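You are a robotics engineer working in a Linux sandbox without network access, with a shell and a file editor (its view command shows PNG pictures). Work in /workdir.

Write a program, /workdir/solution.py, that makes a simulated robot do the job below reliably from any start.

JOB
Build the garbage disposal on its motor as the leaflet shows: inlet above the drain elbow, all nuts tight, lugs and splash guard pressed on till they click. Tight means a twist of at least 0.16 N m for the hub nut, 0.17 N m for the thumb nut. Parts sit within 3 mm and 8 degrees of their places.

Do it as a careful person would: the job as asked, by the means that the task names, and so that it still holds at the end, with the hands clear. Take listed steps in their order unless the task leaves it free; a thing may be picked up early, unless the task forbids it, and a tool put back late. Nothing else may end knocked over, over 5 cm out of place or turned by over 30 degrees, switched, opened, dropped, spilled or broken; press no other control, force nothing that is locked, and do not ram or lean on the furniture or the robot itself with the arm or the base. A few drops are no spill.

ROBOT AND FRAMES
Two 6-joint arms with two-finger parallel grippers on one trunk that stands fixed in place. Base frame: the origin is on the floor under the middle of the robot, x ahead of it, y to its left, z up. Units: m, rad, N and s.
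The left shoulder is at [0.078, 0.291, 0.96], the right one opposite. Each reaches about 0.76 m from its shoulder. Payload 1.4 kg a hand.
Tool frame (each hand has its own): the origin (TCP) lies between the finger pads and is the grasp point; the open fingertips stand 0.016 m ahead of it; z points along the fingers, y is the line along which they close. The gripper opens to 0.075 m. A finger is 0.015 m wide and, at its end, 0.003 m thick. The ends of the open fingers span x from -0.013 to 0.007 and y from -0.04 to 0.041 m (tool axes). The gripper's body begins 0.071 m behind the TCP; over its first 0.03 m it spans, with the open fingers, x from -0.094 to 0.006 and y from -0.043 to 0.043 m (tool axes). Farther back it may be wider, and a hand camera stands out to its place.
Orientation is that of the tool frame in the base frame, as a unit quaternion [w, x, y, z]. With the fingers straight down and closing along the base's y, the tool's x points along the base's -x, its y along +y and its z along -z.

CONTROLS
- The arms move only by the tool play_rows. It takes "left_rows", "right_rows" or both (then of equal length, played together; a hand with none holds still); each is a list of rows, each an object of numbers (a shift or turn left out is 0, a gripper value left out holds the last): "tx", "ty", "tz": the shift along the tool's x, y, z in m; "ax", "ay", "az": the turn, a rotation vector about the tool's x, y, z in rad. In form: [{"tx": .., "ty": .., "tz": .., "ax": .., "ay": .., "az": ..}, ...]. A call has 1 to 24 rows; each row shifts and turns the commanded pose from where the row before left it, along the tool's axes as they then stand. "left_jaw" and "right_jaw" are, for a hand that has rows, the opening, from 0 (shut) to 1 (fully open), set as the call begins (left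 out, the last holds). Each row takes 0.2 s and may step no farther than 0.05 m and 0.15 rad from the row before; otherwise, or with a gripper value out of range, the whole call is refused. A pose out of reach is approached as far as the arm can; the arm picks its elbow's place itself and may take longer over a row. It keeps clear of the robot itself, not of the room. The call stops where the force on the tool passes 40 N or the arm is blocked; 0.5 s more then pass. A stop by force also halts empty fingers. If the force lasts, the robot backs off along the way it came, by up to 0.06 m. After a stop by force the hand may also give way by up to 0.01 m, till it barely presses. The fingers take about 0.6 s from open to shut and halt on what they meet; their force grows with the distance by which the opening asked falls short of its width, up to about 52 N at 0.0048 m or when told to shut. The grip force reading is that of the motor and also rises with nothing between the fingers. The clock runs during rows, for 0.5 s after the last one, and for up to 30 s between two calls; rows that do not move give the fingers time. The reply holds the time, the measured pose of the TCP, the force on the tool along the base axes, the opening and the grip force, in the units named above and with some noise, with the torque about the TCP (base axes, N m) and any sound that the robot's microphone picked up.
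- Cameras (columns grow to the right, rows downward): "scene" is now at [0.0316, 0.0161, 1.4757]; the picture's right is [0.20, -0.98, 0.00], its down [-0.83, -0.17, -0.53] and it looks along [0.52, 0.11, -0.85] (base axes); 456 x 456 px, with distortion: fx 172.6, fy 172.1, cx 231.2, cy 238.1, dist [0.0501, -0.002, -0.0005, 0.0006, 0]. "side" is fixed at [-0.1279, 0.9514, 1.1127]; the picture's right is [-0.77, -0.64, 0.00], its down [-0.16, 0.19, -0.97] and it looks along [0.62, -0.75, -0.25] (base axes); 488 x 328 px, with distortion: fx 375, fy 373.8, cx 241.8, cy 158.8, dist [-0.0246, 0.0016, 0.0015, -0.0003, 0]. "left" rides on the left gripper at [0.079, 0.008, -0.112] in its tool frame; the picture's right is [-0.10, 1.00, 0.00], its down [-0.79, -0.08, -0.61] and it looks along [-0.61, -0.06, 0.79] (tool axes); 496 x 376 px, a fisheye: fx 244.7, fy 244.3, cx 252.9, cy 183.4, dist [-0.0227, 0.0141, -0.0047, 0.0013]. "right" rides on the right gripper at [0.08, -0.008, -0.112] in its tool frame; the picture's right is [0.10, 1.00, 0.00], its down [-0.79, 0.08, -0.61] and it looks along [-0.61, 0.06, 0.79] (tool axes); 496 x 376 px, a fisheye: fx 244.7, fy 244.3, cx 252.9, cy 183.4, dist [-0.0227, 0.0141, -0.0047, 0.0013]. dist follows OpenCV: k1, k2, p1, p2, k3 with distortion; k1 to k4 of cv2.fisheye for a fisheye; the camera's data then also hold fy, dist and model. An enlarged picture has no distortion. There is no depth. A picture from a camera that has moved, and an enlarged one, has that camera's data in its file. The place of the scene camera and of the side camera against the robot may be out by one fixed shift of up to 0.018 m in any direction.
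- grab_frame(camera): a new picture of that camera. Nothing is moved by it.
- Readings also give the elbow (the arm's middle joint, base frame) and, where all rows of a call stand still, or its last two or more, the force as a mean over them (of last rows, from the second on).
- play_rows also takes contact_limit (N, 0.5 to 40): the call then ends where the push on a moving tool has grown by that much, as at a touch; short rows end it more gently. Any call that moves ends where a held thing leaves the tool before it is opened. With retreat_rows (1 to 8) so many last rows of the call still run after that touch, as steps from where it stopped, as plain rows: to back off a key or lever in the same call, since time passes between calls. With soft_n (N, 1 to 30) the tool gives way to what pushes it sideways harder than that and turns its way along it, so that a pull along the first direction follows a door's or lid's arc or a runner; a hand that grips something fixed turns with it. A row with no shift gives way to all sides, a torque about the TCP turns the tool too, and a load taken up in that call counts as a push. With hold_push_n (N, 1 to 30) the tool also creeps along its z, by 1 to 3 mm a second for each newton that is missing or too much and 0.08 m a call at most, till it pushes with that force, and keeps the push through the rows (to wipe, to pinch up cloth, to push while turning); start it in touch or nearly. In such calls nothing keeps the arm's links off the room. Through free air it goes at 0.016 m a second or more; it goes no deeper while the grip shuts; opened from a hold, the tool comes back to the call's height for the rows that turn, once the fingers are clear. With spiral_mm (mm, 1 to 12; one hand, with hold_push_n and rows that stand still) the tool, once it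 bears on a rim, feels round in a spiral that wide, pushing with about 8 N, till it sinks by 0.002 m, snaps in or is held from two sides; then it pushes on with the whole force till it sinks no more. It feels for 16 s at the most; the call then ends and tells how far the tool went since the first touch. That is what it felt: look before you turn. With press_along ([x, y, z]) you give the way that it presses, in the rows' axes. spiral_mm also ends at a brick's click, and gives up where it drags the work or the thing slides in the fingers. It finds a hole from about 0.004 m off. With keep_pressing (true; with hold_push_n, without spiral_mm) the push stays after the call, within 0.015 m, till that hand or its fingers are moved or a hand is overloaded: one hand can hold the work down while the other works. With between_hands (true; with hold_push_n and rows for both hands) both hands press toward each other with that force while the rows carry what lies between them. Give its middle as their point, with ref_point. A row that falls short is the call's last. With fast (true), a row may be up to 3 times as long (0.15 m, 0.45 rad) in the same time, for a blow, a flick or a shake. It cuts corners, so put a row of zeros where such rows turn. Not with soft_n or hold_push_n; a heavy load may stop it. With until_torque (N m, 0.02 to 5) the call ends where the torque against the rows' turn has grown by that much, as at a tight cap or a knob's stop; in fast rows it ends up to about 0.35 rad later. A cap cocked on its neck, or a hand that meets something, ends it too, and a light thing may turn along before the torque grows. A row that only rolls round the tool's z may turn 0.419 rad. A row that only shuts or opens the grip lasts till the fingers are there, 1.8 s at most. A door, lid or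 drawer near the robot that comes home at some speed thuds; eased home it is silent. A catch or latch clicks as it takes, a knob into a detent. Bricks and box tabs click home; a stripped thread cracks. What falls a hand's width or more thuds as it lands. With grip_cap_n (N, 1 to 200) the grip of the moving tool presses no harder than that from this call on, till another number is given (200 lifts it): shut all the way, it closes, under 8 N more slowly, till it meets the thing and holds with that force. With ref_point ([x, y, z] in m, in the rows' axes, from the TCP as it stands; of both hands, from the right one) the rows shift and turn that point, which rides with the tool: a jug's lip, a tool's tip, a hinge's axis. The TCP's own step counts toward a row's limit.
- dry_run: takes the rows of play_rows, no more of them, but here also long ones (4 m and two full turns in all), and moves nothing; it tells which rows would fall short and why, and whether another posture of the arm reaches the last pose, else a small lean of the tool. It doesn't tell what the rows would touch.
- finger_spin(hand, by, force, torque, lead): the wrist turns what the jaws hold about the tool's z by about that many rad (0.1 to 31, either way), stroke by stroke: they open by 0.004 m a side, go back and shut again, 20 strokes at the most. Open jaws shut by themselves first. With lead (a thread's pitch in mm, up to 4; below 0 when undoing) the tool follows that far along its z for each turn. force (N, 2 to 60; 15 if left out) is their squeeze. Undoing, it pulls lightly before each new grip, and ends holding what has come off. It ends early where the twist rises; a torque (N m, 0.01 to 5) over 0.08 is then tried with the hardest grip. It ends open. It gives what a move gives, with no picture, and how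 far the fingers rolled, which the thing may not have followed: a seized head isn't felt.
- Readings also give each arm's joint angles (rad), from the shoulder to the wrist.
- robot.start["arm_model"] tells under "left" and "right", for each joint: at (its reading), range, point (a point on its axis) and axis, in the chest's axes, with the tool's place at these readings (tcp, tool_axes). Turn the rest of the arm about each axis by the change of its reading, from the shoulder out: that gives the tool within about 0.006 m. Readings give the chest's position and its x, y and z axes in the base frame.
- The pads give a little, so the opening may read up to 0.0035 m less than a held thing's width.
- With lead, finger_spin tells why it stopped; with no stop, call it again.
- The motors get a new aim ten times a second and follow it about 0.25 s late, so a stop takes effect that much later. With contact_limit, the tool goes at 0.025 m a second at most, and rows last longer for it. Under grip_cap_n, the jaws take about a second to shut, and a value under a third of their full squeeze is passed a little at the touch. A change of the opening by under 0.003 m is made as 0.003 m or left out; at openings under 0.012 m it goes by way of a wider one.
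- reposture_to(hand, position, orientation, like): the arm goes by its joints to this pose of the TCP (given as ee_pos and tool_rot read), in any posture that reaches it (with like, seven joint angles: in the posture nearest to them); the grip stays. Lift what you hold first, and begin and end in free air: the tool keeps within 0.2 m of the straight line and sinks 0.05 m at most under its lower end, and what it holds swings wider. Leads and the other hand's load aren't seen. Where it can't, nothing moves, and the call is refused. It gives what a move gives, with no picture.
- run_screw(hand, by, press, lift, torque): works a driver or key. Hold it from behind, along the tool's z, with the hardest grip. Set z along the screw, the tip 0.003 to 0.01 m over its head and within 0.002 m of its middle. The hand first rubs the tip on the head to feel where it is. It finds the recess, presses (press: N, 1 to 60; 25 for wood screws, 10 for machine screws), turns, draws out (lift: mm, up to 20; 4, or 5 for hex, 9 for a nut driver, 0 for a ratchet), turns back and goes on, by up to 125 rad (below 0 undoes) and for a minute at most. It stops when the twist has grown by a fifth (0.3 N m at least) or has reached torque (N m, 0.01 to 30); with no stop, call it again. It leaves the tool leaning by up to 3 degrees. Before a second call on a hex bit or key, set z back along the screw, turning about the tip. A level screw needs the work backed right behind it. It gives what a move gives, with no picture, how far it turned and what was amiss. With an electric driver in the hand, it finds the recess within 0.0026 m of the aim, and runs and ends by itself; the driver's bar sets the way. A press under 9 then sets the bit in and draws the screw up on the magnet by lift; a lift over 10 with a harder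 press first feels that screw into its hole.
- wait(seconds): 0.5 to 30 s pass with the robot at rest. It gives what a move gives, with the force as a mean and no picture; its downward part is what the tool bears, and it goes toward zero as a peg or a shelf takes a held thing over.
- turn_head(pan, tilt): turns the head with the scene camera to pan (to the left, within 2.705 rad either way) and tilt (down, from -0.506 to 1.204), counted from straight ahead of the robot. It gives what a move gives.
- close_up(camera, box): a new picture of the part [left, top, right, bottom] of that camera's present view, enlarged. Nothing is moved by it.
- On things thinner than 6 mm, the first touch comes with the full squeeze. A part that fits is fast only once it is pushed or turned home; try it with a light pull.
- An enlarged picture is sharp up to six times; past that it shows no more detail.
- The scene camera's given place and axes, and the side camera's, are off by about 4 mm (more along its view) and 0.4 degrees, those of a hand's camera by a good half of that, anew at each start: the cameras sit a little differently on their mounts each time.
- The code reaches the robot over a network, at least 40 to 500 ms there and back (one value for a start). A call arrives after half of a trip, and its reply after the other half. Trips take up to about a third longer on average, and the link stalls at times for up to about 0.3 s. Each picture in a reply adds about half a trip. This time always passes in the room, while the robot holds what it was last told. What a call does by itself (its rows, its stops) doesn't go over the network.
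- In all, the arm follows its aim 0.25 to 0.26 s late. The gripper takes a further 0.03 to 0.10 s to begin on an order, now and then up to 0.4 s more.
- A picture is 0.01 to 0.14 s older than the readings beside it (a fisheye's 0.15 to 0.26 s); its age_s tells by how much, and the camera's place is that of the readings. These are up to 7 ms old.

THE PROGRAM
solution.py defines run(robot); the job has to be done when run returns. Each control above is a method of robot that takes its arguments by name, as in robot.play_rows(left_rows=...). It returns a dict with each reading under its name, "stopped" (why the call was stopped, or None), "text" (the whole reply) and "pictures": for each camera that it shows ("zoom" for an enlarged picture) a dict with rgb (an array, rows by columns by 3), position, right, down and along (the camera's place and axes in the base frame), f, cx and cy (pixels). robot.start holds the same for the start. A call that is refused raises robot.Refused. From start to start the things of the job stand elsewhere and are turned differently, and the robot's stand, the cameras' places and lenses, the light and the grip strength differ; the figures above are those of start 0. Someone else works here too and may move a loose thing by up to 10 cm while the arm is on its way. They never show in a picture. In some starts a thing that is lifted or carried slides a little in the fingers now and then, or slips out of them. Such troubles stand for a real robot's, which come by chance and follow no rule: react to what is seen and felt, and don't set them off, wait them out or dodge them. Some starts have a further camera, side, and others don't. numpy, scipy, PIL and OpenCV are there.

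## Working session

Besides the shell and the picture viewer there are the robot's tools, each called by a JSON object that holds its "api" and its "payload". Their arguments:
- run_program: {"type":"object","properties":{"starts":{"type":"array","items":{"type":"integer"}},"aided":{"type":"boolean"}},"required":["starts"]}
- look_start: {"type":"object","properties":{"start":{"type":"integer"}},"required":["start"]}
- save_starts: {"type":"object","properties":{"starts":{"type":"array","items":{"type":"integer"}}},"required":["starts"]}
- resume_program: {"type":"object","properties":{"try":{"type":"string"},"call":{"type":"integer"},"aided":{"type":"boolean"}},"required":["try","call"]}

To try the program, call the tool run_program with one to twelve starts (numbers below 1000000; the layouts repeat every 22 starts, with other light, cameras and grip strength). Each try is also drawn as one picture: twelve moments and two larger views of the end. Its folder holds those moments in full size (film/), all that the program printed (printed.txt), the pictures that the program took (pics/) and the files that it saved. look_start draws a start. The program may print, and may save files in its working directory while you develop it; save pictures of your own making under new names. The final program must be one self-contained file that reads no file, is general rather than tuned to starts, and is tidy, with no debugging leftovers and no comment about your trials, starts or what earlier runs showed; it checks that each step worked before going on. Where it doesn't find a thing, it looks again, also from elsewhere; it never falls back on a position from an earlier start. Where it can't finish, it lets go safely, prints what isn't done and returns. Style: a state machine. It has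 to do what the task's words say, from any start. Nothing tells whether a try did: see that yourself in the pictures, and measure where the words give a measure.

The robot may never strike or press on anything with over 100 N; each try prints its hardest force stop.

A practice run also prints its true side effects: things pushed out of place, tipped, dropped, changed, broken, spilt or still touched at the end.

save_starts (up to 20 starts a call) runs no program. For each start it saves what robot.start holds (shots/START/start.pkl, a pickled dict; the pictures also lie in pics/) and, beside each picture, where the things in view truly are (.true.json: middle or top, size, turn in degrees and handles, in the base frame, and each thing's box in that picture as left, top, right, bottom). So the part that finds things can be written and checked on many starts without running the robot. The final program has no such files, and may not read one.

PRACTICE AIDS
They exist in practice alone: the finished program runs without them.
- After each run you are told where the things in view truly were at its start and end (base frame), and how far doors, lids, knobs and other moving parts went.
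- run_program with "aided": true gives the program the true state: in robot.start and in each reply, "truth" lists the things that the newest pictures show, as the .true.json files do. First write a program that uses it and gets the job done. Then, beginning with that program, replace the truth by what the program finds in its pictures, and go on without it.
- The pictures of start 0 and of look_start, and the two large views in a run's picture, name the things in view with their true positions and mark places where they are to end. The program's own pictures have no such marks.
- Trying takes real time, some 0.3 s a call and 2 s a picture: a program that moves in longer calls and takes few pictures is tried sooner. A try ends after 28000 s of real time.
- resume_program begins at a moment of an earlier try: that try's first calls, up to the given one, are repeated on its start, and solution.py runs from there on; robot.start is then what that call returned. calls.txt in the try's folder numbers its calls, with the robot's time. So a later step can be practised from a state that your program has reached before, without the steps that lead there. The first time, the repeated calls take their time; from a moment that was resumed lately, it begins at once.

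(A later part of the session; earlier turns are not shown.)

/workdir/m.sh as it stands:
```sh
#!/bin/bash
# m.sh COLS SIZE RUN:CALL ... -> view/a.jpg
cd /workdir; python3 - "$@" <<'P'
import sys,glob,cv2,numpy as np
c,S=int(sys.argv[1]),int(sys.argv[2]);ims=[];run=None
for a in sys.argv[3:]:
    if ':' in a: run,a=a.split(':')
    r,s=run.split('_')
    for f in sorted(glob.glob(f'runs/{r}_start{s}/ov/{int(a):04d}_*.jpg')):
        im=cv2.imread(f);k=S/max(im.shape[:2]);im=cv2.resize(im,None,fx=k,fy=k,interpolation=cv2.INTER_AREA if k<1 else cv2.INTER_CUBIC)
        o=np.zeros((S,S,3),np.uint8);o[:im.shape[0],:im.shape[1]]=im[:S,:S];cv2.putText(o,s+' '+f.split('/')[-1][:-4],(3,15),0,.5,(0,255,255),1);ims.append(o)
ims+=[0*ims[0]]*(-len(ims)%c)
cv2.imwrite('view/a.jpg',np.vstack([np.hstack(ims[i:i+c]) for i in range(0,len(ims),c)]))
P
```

```bash
cd /workdir && cat spy.sh; ./spy.sh 043_start40 right 418 419 420 421 422 423 424 514 515 516 517 518 520 521 522 564 565 566 567 569 571 572 573 574 575; ./m.sh 3 600 043_40:414 416 519 568 570
```

```text
#!/bin/bash
# spy.sh RUN HAND calls...
cd /workdir; r=$1; o=$([ $2 = left ] && echo right || echo left); shift 2
for n in "$@"; do grep -A1 "^$n " runs/$r/spy.txt | tr -d '\n'| sed "s/${o}_[^;]*;//g; s/chest[^;]*;//g; s/[a-z]*_\(mean\|elbow\)[^;]*;//g; s/[a-z]* joints allow[^;]*;//; s/head pan[^;]*//; s/  */ /g; s/right_\|left_//g" | cut -c1-520; echo; done
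418 play_rows {'rows': 7} t: 736.8; ee_pos: [0.5717, -0.1862, 0.9492]; tool_rot: [0.252, -0.047, 0.967, 0.012]; force: [-3.8, -1.2, -2.5]; ft_torque: [0.01, -0.04, 0.01]; finger_gap: 0.036; finger_force: 0.0; joint angles: [0.23, 0.724, 0.0, 0.997, 0.915, 1.637, 0.117]; 

419 play_rows {'rows': 2, 'fast': True, 'jaw': 0.48} t: 738.0; ee_pos: [0.5718, -0.1861, 0.9494]; tool_rot: [0.252, -0.047, 0.967, 0.012]; force: [-1.3, -0.2, -0.5]; ft_torque: [0.01, -0.01, 0.04]; finger_gap: 0.036; finger_force: 0.1; joint angles: [0.23, 0.723, 0.0, 0.998, 0.915, 1.637, 0.117]; 

420 play_rows {'rows': 5, 'fast': True, 'grip_cap_n': 25, 'jaw': 0.0} t: 740.5; ee_pos: [0.5807, -0.1809, 0.961]; tool_rot: [0.254, 0.39, 0.885, -0.023]; force: [7.7, 2.4, 2.8]; ft_torque: [-0.16, 0.05, 0.13]; finger_gap: 0.0239; finger_force: 22.8; joint angles: [0.265, 0.848, 0.0, 0.721, 1.183, 1.922, 1.026]; 

421 play_rows {'rows': 4, 'fast': True, 'jaw': 0.48} t: 742.3; ee_pos: [0.5742, -0.1851, 0.9548]; tool_rot: [0.259, -0.046, 0.965, 0.015]; force: [7.4, 3.1, 3.8]; ft_torque: [-0.04, 0.08, -0.09]; finger_gap: 0.036; finger_force: 0.0; joint angles: [0.23, 0.719, 0.0, 0.988, 0.913, 1.634, 0.12]; 

422 play_rows {'rows': 5, 'fast': True, 'grip_cap_n': 25, 'jaw': 0.0} t: 744.9; ee_pos: [0.5833, -0.1811, 0.9632]; tool_rot: [0.26, 0.389, 0.884, -0.019]; force: [5.2, 0.2, 2.0]; ft_torque: [-0.25, 0.1, 0.1]; finger_gap: 0.0236; finger_force: 20.2; joint angles: [0.264, 0.846, 0.0, 0.721, 1.173, 1.922, 1.021]; 

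423 play_rows {'rows': 4, 'fast': True, 'jaw': 0.48} t: 746.6; ee_pos: [0.5723, -0.1852, 0.9513]; tool_rot: [0.254, -0.044, 0.966, 0.011]; force: [8.6, 2.1, 2.6]; ft_torque: [0.02, 0.03, -0.07]; finger_gap: 0.0356; finger_force: 0.1; joint angles: [0.234, 0.723, 0.0, 0.991, 0.916, 1.642, 0.124]; 

424 play_rows {'rows': 5, 'fast': True, 'grip_cap_n': 25, 'jaw': 0.0} t: 749.1; ee_pos: [0.5794, -0.1794, 0.9555]; tool_rot: [0.252, 0.387, 0.887, -0.022]; force: [-11.8, -4.9, 0.1]; ft_torque: [-0.17, 0.03, 0.14]; finger_gap: 0.0241; finger_force: 24.5; joint angles: [0.269, 0.841, 0.0, 0.754, 1.164, 1.918, 1.025]; 

514 play_rows {'rows': 2} t: 943.4; ee_pos: [0.5755, -0.1803, 0.9432]; tool_rot: [0.235, 0.382, 0.893, -0.039]; force: [-8.0, -2.2, -0.3]; ft_torque: [-0.31, 0.11, 0.34]; finger_gap: 0.0232; finger_force: 59.3; joint angles: [0.271, 0.881, 0.0, 0.721, 1.203, 1.922, 1.018]; 

515 play_rows {'rows': 2} t: 944.6; ee_pos: [0.5771, -0.1797, 0.9437]; tool_rot: [0.235, 0.407, 0.881, -0.042]; force: [-3.9, -1.4, -0.7]; ft_torque: [-0.32, 0.32, 0.38]; finger_gap: 0.0232; finger_force: 59.1; joint angles: [0.272, 0.904, 0.0, 0.675, 1.239, 1.937, 1.079]; 

516 play_rows {'rows': 1} t: 945.6; ee_pos: [0.5768, -0.1801, 0.9441]; tool_rot: [0.237, 0.406, 0.882, -0.04]; force: [8.8, 3.5, 4.4]; ft_torque: [-0.14, 0.48, -0.11]; finger_gap: 0.0232; finger_force: 59.2; joint angles: [0.272, 0.892, 0.0, 0.698, 1.223, 1.936, 1.073]; 

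517 play_rows {'rows': 1, 'grip_cap_n': 200.0, 'jaw': 0.48} t: 946.7; ee_pos: [0.5733, -0.1807, 0.9426]; tool_rot: [0.231, 0.406, 0.883, -0.042]; force: [2.7, 0.6, 1.6]; ft_torque: [-0.05, 0.03, -0.02]; finger_gap: 0.0364; finger_force: 0.0; joint angles: [0.271, 0.892, 0.0, 0.702, 1.236, 1.93, 1.075]; 

518 play_rows {'rows': 3} t: 948.1; ee_pos: [0.6135, -0.1697, 0.9988]; tool_rot: [0.309, 0.415, 0.856, 0.025]; force: [-12.9, -4.6, -7.3]; ft_torque: [0.43, -1.4, -0.03]; finger_gap: 0.0364; finger_force: 0.0; joint angles: [0.271, 0.946, 0.0, 0.435, 1.232, 1.93, 1.075]; 

520 play_rows {'rows': 1, 'grip_cap_n': 200.0, 'jaw': 0.6453333333333333} t: 950.3; ee_pos: [0.6067, -0.171, 0.9606]; tool_rot: [0.278, 0.411, 0.868, -0.003]; force: [9.0, 3.1, 3.3]; ft_torque: [-0.01, 0.14, 0.04]; finger_gap: 0.0364; finger_force: 0.0; joint angles: [0.272, 0.962, 0.0, 0.532, 1.206, 1.934, 1.073]; ; stops so far: 1, the hardest at 40 N; stopped in row 1 (right hand): the force on the tool passed its limit at 40 N (the readings are from after the stop); the commanded pose is now the measured one

521 play_rows {'rows': 1, 'grip_cap_n': 200.0, 'jaw': 0.6453333333333333} t: 951.5; ee_pos: [0.6102, -0.1709, 0.975]; tool_rot: [0.294, 0.413, 0.862, 0.012]; force: [-1.5, -0.9, -1.3]; ft_torque: [0.02, -0.02, 0.0]; finger_gap: 0.0482; finger_force: 0.1; joint angles: [0.271, 0.918, 0.0, 0.571, 1.164, 1.932, 1.075]; ; stops so far: 1, the hardest at 40 N

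522 play_rows {'rows': 4} t: 953.0; ee_pos: [0.586, -0.1786, 1.0148]; tool_rot: [0.303, 0.415, 0.858, 0.019]; force: [10.2, 2.9, 4.0]; ft_torque: [-0.01, 0.12, 0.0]; finger_gap: 0.0482; finger_force: 0.0; joint angles: [0.269, 0.754, 0.0, 0.714, 1.162, 1.93, 1.075]; ; stops so far: 1, the hardest at 40 N

564 play_rows {'rows': 6} t: 1009.3; ee_pos: [0.4843, -0.0351, 0.9487]; tool_rot: [0.246, 0.095, 0.964, 0.023]; force: [1.7, 1.5, 3.2]; ft_torque: [-0.27, 0.25, -0.09]; finger_gap: 0.0232; finger_force: 59.4; joint angles: [0.59, 0.642, 0.0, 1.122, 0.953, 1.843, 0.728]; ; stops so far: 1, the hardest at 40 N

565 play_rows {'rows': 4, 'fast': True, 'grip_cap_n': 25, 'jaw': 0.0} t: 1010.9; ee_pos: [0.4875, -0.0314, 0.9478]; tool_rot: [0.222, 0.376, 0.899, -0.012]; force: [-10.0, -8.5, -6.0]; ft_torque: [-0.06, -0.07, 0.12]; finger_gap: 0.0236; finger_force: 25.0; joint angles: [0.607, 0.798, 0.0, 0.84, 1.272, 1.958, 1.354]; ; stops so far: 1, the hardest at 40 N

566 play_rows {'rows': 1, 'grip_cap_n': 200.0, 'jaw': 0.4066666666666667} t: 1012.4; ee_pos: [0.4857, -0.0324, 0.9472]; tool_rot: [0.22, 0.376, 0.9, -0.015]; force: [-7.5, -6.1, -2.3]; ft_torque: [0.03, -0.08, 0.04]; finger_gap: 0.0306; finger_force: 0.0; joint angles: [0.607, 0.798, 0.0, 0.841, 1.279, 1.957, 1.356]; ; stops so far: 1, the hardest at 40 N

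567 play_rows {'rows': 3} t: 1013.8; ee_pos: [0.5108, -0.0165, 0.9997]; tool_rot: [0.259, 0.387, 0.884, 0.048]; force: [1.7, 0.3, -2.9]; ft_torque: [0.54, -0.69, -0.03]; finger_gap: 0.0306; finger_force: 0.1; joint angles: [0.606, 0.841, 0.0, 0.586, 1.337, 1.958, 1.356]; ; stops so far: 1, the hardest at 40 N

569 play_rows {'rows': 10, 'jaw': 0.48} t: 1017.6; ee_pos: [0.4855, -0.037, 0.973]; tool_rot: [0.185, 0.093, 0.978, 0.022]; force: [10.4, 7.8, 4.0]; ft_torque: [-0.02, 0.02, -0.1]; finger_gap: 0.0356; finger_force: 0.1; joint angles: [0.559, 0.815, 0.0, 0.703, 1.297, 1.758, 0.717]; ; stops so far: 1, the hardest at 40 N

571 play_rows {'rows': 6} t: 1020.2; ee_pos: [0.4894, -0.0362, 0.9645]; tool_rot: [0.184, 0.093, 0.978, 0.022]; force: [-2.8, -2.2, -0.8]; ft_torque: [-0.01, -0.01, -0.05]; finger_gap: 0.0356; finger_force: 0.0; joint angles: [0.555, 0.831, 0.0, 0.71, 1.276, 1.756, 0.714]; ; stops so far: 1, the hardest at 40 N

572 play_rows {'rows': 7} t: 1022.3; ee_pos: [0.4909, -0.0356, 0.9476]; tool_rot: [0.185, 0.09, 0.978, 0.022]; force: [-0.4, -1.0, -1.5]; ft_torque: [0.0, -0.01, 0.01]; finger_gap: 0.0356; finger_force: 0.0; joint angles: [0.555, 0.81, 0.0, 0.819, 1.187, 1.758, 0.709]; ; stops so far: 1, the hardest at 40 N

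573 play_rows {'rows': 8, 'fast': True, 'jaw': 0.48} t: 1024.7; ee_pos: [0.5077, -0.0286, 0.9513]; tool_rot: [-0.172, 0.777, -0.603, -0.063]; force: [-25.8, -12.9, -11.5]; ft_torque: [1.03, -1.89, -0.08]; finger_gap: 0.0364; finger_force: 4.7; joint angles: [0.546, 0.887, 0.0, 0.668, 1.304, 1.332, -1.241]; ; stops so far: 1, the hardest at 40 N

574 play_rows {'rows': 10, 'fast': True, 'grip_cap_n': 25, 'jaw': 0.0} t: 1028.2; ee_pos: [0.5137, -0.0281, 0.95]; tool_rot: [0.202, 0.38, 0.902, 0.028]; force: [-10.5, -6.7, -1.1]; ft_torque: [0.05, -0.12, 0.07]; finger_gap: 0.0245; finger_force: 24.3; joint angles: [0.555, 0.89, 0.0, 0.67, 1.292, 1.866, 1.307]; ; stops so far: 1, the hardest at 40 N

575 play_rows {'rows': 9, 'fast': True, 'jaw': 0.48} t: 1030.2; ee_pos: [0.5166, -0.029, 0.9472]; tool_rot: [0.205, 0.386, 0.899, 0.025]; force: [-3.3, -1.2, -0.5]; ft_torque: [0.04, -0.06, 0.03]; finger_gap: 0.0364; finger_force: 0.0; joint angles: [0.553, 0.904, 0.0, 0.656, 1.293, 1.874, 1.319]; right hand out of reach, approached as far as the arm can: row 1 (row 1: the arm can't take that pose from this posture; short by 0.0 m and 0.122 rad); ; stops so far: 1, the hardest at 40 N
```

View /workdir/view/a.jpg

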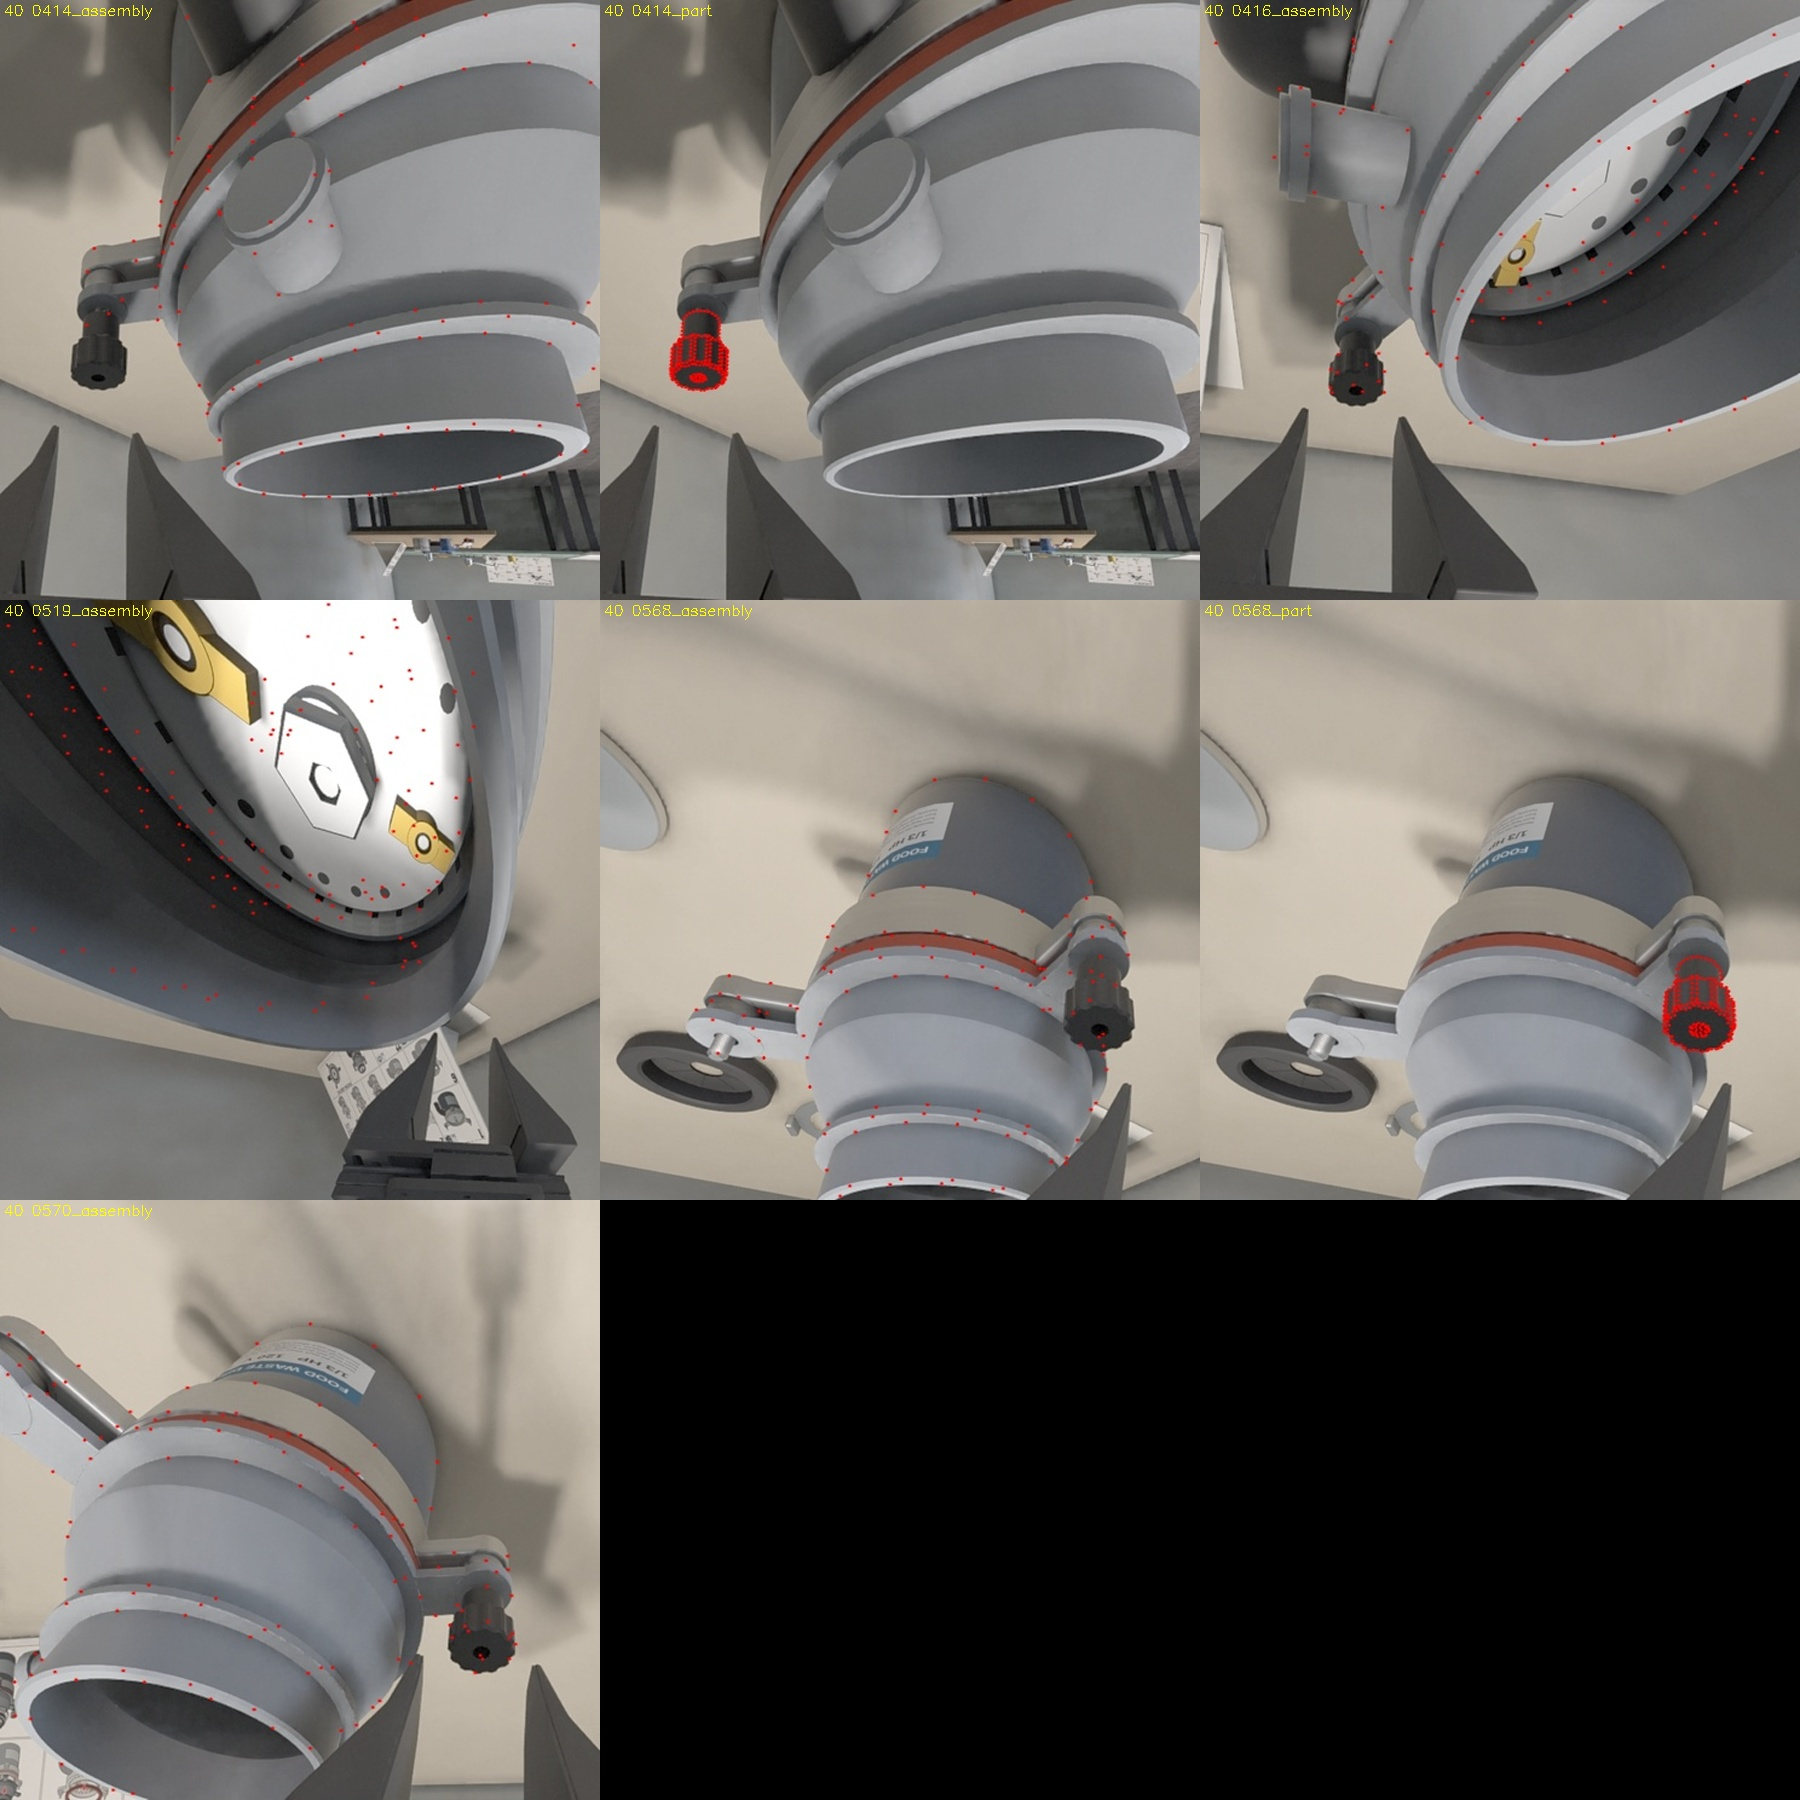

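```bash
cd /workdir && cat src/d_kin.py; cat dev/x_osc.py dev/x_j4.py; grep -n "^ *51[4-9]\b\|^ *52[0-2]\b" runs/043_start40/calls.txt | cut -c1-400; ls runs/043_start40
```

```text
# ---------------------------------------------------------------- arm geometry

SIDES = {'left': 1, 'right': -1}
UPPER_ARM, FOREARM = np.array([0, 0, 0.264]), np.array([0.245, 0, 0.06])
WRIST, HAND = np.array([0, 0, -0.074]), np.array([-0.044, 0, -0.1663])
LIMITS = np.array([[-2.5, 2.5], [-1.53, 2.05], [-1.53, 1.48], [-3.1, -0.035], [-1.53, 1.53], [-2.05, 2.05]])


def arm_base(side):
    return np.array([0.06, 0.3 * side, 0.96])


def chain(a, side):
    """A point on each joint's axis, the axes, and the pose of the TCP."""
    points, axes, p, R = [], [], arm_base(side), np.eye(3)
    for angle, axis, link in zip(a, (2, 1, 1, 1, 0, 2), ((0.02, 0, 0), UPPER_ARM, FOREARM, WRIST, (0, 0, 0), HAND)):
        points.append(p)
        axes.append(R[:, axis])
        R = R @ rot(axis, angle)
        p = p + R @ link
    return np.array(points), np.array(axes), pose(p, R @ FINGERS_DOWN)


def solve_arm(T, side):
    """Joint angles for a pose of the TCP, and the reach in m that is left to spare (below 0: out of reach)."""
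    R = T[:3, :3] @ FINGERS_DOWN
    knuckle = T[:3, 3] - R @ HAND - arm_base(side)
    swing = np.arctan2(knuckle[1], knuckle[0])
    M = rot(2, -swing) @ R
    pitch = np.arctan2(M[0, 2], M[2, 2])
    r = np.hypot(*knuckle[:2]) - 0.02 - WRIST[2] * np.sin(pitch)
    z = knuckle[2] - WRIST[2] * np.cos(pitch)
    upper, fore, span = norm(UPPER_ARM), norm(FOREARM), np.hypot(r, z)
    bend = np.arccos(np.clip((span ** 2 - upper ** 2 - fore ** 2) / (2 * upper * fore), -1, 1))
    shoulder = np.arctan2(r, z) - np.arctan2(fore * np.sin(bend), upper + fore * np.cos(bend))
    elbow = bend - np.arctan2(FOREARM[0], FOREARM[2])
    a = np.array([swing, shoulder, elbow, pitch - shoulder - elbow, -np.arcsin(np.clip(M[1, 2], -1, 1)),
                  np.arctan2(M[1, 0], M[1, 1])])
    room = np.minimum(a - LIMITS[:, 0], LIMITS[:, 1] - a).min()
    return a, min(upper + fore - span, 0.2 * room)


def eased(a, bend, margin):
    """The posture a, with its elbow bent by at least so much and its joints a margin off their ends."""
    more = max(bend - a[2] - np.arctan2(FOREARM[0], FOREARM[2]), 0)
    return np.clip(a + more * np.array([0, -0.5, 1, -0.5, 0, 0]), LIMITS[:, 0] + margin, LIMITS[:, 1] - margin)


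def within_reach(T, side, bend=0.15, margin=0.008):
    """T, or a pose near it that neither stretches the arm nor brings a joint to its end."""
    return chain(eased(solve_arm(T, side)[0], bend, margin), side)[2]


def joint_loads(a):
    """Rough gravity torques (N m) on the six joints."""
    upper, fore, hand = a[1], a[1] + a[2], a[1] + a[2] + a[3]
    wrist = -1.5 * np.sin(hand)
    elbow = wrist + 4.6 * np.cos(fore) + 1.1 * np.sin(fore)
    return np.array([0, elbow + 8.1 * np.sin(upper), elbow, wrist, -0.65 * np.sin(a[4]) * np.cos(hand), 0])


class Calibration:
    """Maps what an arm reads to where its hand truly is; learnt from the views of the hand's camera.

    The errors are: joint offsets, a nudge of the base, a nudge of the tool, and the give of the joints under load."""

    PRIOR = np.r_[np.array([0.7, 0.7, 1, 3.5, 2.5, 2.5]) * DEG, [25 * MM] * 2, 8 * MM, [0.6 * DEG] * 3,
                  [1.5 * MM] * 3, [0.4 * DEG] * 3, np.array([0, 0.1, 0.1, 0.6, 1, 0]) * DEG + 1e-9]
    PLAY = spread(1.5, 0.35)

    def __init__(self, side, first):
        self.side, self.errors = side, np.zeros(24)
        self.sightings = [(solve_arm(first, side)[0], first, spread((12, 12, 8), 6))]
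        self.base = self.tool = np.eye(4)
        self.offset = np.zeros(3)
        self.update()

    def bend(self, a):
        return self.errors[:6] + self.errors[18:] * joint_loads(a)

    def true_pose(self, a):
        return self.base @ chain(a + self.bend(a), self.side)[2] @ self.tool

    def angles(self, T):
        """The angles to be read with the hand truly at T, and the reach left to spare, as read and in truth."""
        a, spare = solve_arm(inv(self.base) @ T @ inv(self.tool), self.side)
        a = a - self.bend(a - self.bend(a))
        return a, min(spare, solve_arm(shifted(T, -self.offset), self.side)[1],
                      0.2 * np.minimum(a - LIMITS[:, 0], LIMITS[:, 1] - a).min())

    def slopes(self, a):
        points, axes, T = chain(a + self.bend(a), self.side)
        joints = np.r_[np.cross(axes, T[:3, 3] - points).T, axes.T]
        base = np.eye(6)
        base[:3, 3:] = -skew(T[:3, 3] - arm_base(self.side))
        return np.c_[joints, base, np.kron(np.eye(2), T[:3, :3]), joints * joint_loads(a)]

    def doubt(self, a):
        """Covariance of the hand's true pose."""
        J = self.slopes(a)
        return J @ self.cov @ J.T + self.PLAY

    def learn(self, a, T, cov):
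        self.sightings.append((a, T, cov + self.PLAY))
        self.update()

    def update(self):
        for round_ in range(3):
            H, g = np.diag(self.PRIOR ** -2), -self.errors / self.PRIOR ** 2
            for a, T, cov in self.sightings:
                miss, J, W = apart(T, self.true_pose(a)), self.slopes(a), np.linalg.inv(cov)
                if round_:
                    W = W / (1 + miss @ W @ miss / 20)
                H, g = H + J.T @ W @ J, g + J.T @ W @ miss
            self.cov = np.linalg.inv(H)
            self.errors = self.errors + self.cov @ g
            centre = pose(arm_base(self.side))
            self.base = nudge(centre, self.errors[6:12]) @ inv(centre)
            self.tool = nudge(np.eye(4), self.errors[12:18])
        a, first, _ = self.sightings[0]
        self.offset = apart(self.true_pose(a), first)[:3]
def hook(job, state):
    arm = job.arms[0]; job.things = [Thing(tkind(t), tpose(t)) for t in CLOCK['truth'] if tkind(t) in COUNTS]
    def pz(spare, tilt=50, z=0.86):
        lo, hi = .3, .8
        for _ in range(20):
            r = (lo + hi) / 2; T = pose(arm.base * (1, 1, 0) + r * heading(-0.1) + z * UP, tool_axes(-0.1, tilt * DEG))
            lo, hi = (r, hi) if arm.spare(T) > spare else (lo, r)
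        return T
    def err(T): return apart(arm.T, T)
    def da(T): return ' '.join('%.0f' % v for v in 1e3 * (arm.angles - arm.model.angles(T)[0]))
    job.travel(arm, pz(.06, z=.95))
    for spare in (.04, .02, .01, .005):
        T = pz(spare); arm.lead = np.zeros(6); arm.move(raised(pz(spare + .004), .02), step=.03, after=2); note('SPARE', spare, T, err(raised(pz(spare + .004), .02)))
        for mode in ('q', 'slow', 'big'):
            a = arm.model.angles(T)[0]
            ks = dict(q=(1, -.8, .6, -.4, .2, 0), slow=(1.5, 1.5, -1.2, -1.2, .9, .9, -.6, -.6, .3, .3, 0), big=(2.4, -2, 1.6, -1.2, .8, -.4, .2, 0))[mode]
            for rep in range(2):
                arm.follow([a + (1 - 2 * rep) * k * QUIVER for k in ks], .045); e = [err(T)[:3]]; d = da(T)
                for k in range(2): arm.follow([], before=1); e.append(err(T)[:3])
                note(mode, *e, d, '/', da(T))
    job.travel(arm, pz(.06, z=.98))
    job.hull = None; job.outline_table()
    spot = min(free_spots(Thing('gasket', np.eye(4)), job.things, job.hull, [arm]), key=lambda p: abs(norm((p - arm.base)[:2]) - .48))
    for tilt in (35, 10):
        T = pose(spot + .02 * UP, tool_axes(bearing(spot - arm.base), tilt * DEG))
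        job.travel(arm, raised(T, .03), 0)
        arm.jiggle(raised(T, .03), raised(T, -.025)); T = arm.T; note('PRESS', tilt, T, norm((spot - arm.base)[:2]))
        try:
            for f in range(10, 39, 4):
                a = arm.pushing(T, -f * UP); arm.follow([a], .008, after=2); note(f, apart(arm.model.true_pose(a), arm.T), err(T), arm.force / 1e3)
        except Setback as s: note('stop', f, apart(arm.model.true_pose(a), T))
        arm.move(T, raised(T, .05), step=.015)
    raise SystemExit
def hook(job, state):
    arm = job.arms[0]; job.things = [Thing(tkind(t), tpose(t)) for t in CLOCK['truth'] if tkind(t) in COUNTS]
    job.outline_table(); job.stow(job.arms[1])
    note([(j['at'], j['range']) for j in job.head.robot.start['arm_model']['left']['joints']] if 'joints' in job.head.robot.start['arm_model']['left'] else job.head.robot.start['arm_model']['left'])
    for sh, el, a4, a5 in ((0.1, 0, 0, 0), (0.1, 0, 0.3, 0), (0.1, 0, 0, 1.1), (0.9, -0.8, 0, 0), (0.9, -0.8, 0.3, 1.1), (0.5, -0.8, 0, 0), (0.3, 0.0, 0, 0)):
        try:
            arm.restart(); now = arm.angles
            def go(a):
                n = 2 + int(np.abs(a - arm.angles).max() / .14); arm.follow(list(np.linspace(arm.angles, a, n)[1:]), .048, after=1)
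            out = []
            for a3 in (-.4, -.25, -.18, -.12, -.06):
                go(np.array([-.45, sh, el, a3, a4, a5])); arm.follow([], before=2)
                out.append('%.2f>%.3f (%.2f)' % (a3, arm.angles[3], job.head.robot.start and arm.twist * 0 + arm.force[0]))
            note(sh, el, a4, a5, *out)
            go(np.array([-.45, sh, el, -.4, a4, a5]))
        except Setback as s: note('setback', s)
    raise SystemExit
514:514 943.4 s play_rows
515:515 944.6 s play_rows
516:516 945.6 s play_rows
517:517 946.7 s play_rows
518:518 948.1 s play_rows
519:519 948.4 s close_up
520:520 950.3 s play_rows
521:521 951.5 s play_rows
522:522 953.0 s play_rows
calls.txt
ck
film
film.png
log.txt
ov
pics
printed.txt
solution.py
spy.txt
```

```bash
cd /workdir; ls; wc -l src/*.py; for s in 41 38 27; do echo == $s; sed -n '/CHECK/,$p' runs/043_start$s/log.txt | head -30; done
```

```text
build.sh
dev
dg.sh
lg.sh
m.sh
pics
res.sh
runs
sb.sh
shots
solution.py
spy.sh
src
start0
view
   191 src/a_geom.py
   219 src/b_shapes.py
   287 src/c_vision.py
   123 src/d_kin.py
   194 src/e_arm.py
   434 src/f_plan.py
   250 src/g_survey.py
   345 src/h_skills.py
   563 src/i_job.py
  2606 total
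== 41
811 1370 CHECK
811 1370 wrench right 38 1.5
813 1377 travel right 27 (453.7 11.2 954.9 y73 l142.0) [0.0 -1.0 -6.5 | -0.5 0.4 0.2]
814 1377 assembly 0.625 217 [-0.2 -2.5 1.1 | -0.0 0.2 0.3]
815 1380    arrive [0.5 1.3 2.8 | 0.8 -0.5 0.1]
816 1382    arrive [0.5 0.4 0.6 | -0.0 -0.2 0.2]
818 1385   back [-0.2 1.1 3.6 | 0.3 -0.4 -0.1]
819 1387    arrive [1.1 0.0 0.9 | 0.0 0.2 -0.1]
821 1389   twist 0.23 [-0.1 0.6 0.7 | 0.6 -0.4 1.1] 0.0234
822 1390   twist 0.27 [-0.2 0.4 0.7 | 0.7 -0.5 1.7] 0.0234
823 1391   twist 0.33 [-0.8 0.1 0.8 | 0.8 -0.5 2.0] 0.0234
824 1392   twist 0.44 [-0.7 -0.0 0.7 | 0.6 -0.4 2.1] 0.0234
825 1393   twist 0.39 [-0.9 0.6 0.6 | 0.6 -0.6 2.3] 0.0237
826 1394   twist 0.35 [-0.8 0.8 1.1 | 0.8 -0.3 2.0] 0.0237
827 1395   twist 0.28 [-0.8 1.2 0.8 | 1.0 0.0 2.2] 0.0237
828 1396   twist 0.08 [-0.0 0.9 0.9 | 0.9 0.1 1.5] 0.0237
829 1397   twist 0.17 [-0.9 2.4 0.9 | 1.1 0.1 1.1] 0.0234
830 1398   twist 0.2 [-0.7 2.8 0.9 | 0.8 0.1 1.7] 0.023
831 1399   twist 0.32 [-0.0 2.7 1.0 | 0.6 -0.3 2.4] 0.023
832 1400   twist 0.46 [-0.1 3.2 1.2 | 0.8 -0.6 2.8] 0.0234
833 1401   twist 0.52 [0.3 2.9 0.8 | 0.6 -0.6 3.4] 0.0234
839 1411 travel right 19 (137.7 -459.5 1004.3 y2 l176.1) [-1.0 1.7 1.8 | 0.3 0.3 -0.4]
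839 1411 END []
== 38
760 1311 CHECK
760 1311 wrench right 8 1.6
761 1316 travel right 16 (452.1 -89.6 954.8 y-1 l172.0) [-1.3 0.0 1.9 | -0.0 -0.6 -0.2]
762 1316 assembly 0.657 152 [-1.1 1.4 1.2 | 0.1 -0.1 0.0]
763 1318    arrive [0.8 0.9 0.3 | 0.2 -0.0 0.2]
765 1321   back [1.3 -0.7 3.4 | 0.1 -0.4 -0.7]
766 1323    arrive [-0.3 1.6 -0.2 | 0.1 -0.1 0.3]
768 1326   twist 0.27 [-0.3 -0.8 -0.1 | -0.1 0.1 2.3] 0.0236
769 1327   twist 0.31 [-0.1 -0.6 0.0 | -0.1 0.1 2.4] 0.0236
770 1328   twist 0.37 [-0.2 -1.3 -0.1 | -0.2 0.2 3.0] 0.0232
771 1329   twist 0.45 [-0.2 -1.3 -0.1 | -0.3 0.3 3.3] 0.0232
777 1338 travel right 15 (148.2 -446.8 1001.4 y-36 l178.8) [-1.9 1.6 -0.6 | -0.1 -0.2 -0.0]
777 1338 END []
== 27
798 1709 CHECK
798 1709 wrench left 30 1.9
799 1715 travel left 23 (427.9 208.8 955.4 y-66 l150.0) [-0.6 1.3 -5.9 | 0.3 0.7 -0.1]
800 1715 assembly 0.645 218 [0.3 -1.1 1.3 | 0.0 0.1 -0.4]
801 1718    arrive [0.1 0.3 3.2 | -0.2 -0.3 0.1]
802 1720    arrive [-0.3 -0.2 -1.6 | -0.1 -0.1 0.0]
804 1725   back [1.2 1.1 -0.6 | -0.1 -0.1 0.2]
805 1727    arrive [-0.8 -1.0 -0.1 | -0.1 0.1 0.1]
807 1730   twist 0.4 [-0.7 1.0 -0.2 | -0.1 0.0 2.5] 0.0234
808 1731   twist 0.67 [-0.5 1.4 0.1 | -0.1 0.3 3.0] 0.0234
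813 1741 travel left 15 (82.1 486.7 999.6 y95 l175.3) [1.4 1.4 -1.7 | -0.2 0.1 0.3]
814 1742 END []
```

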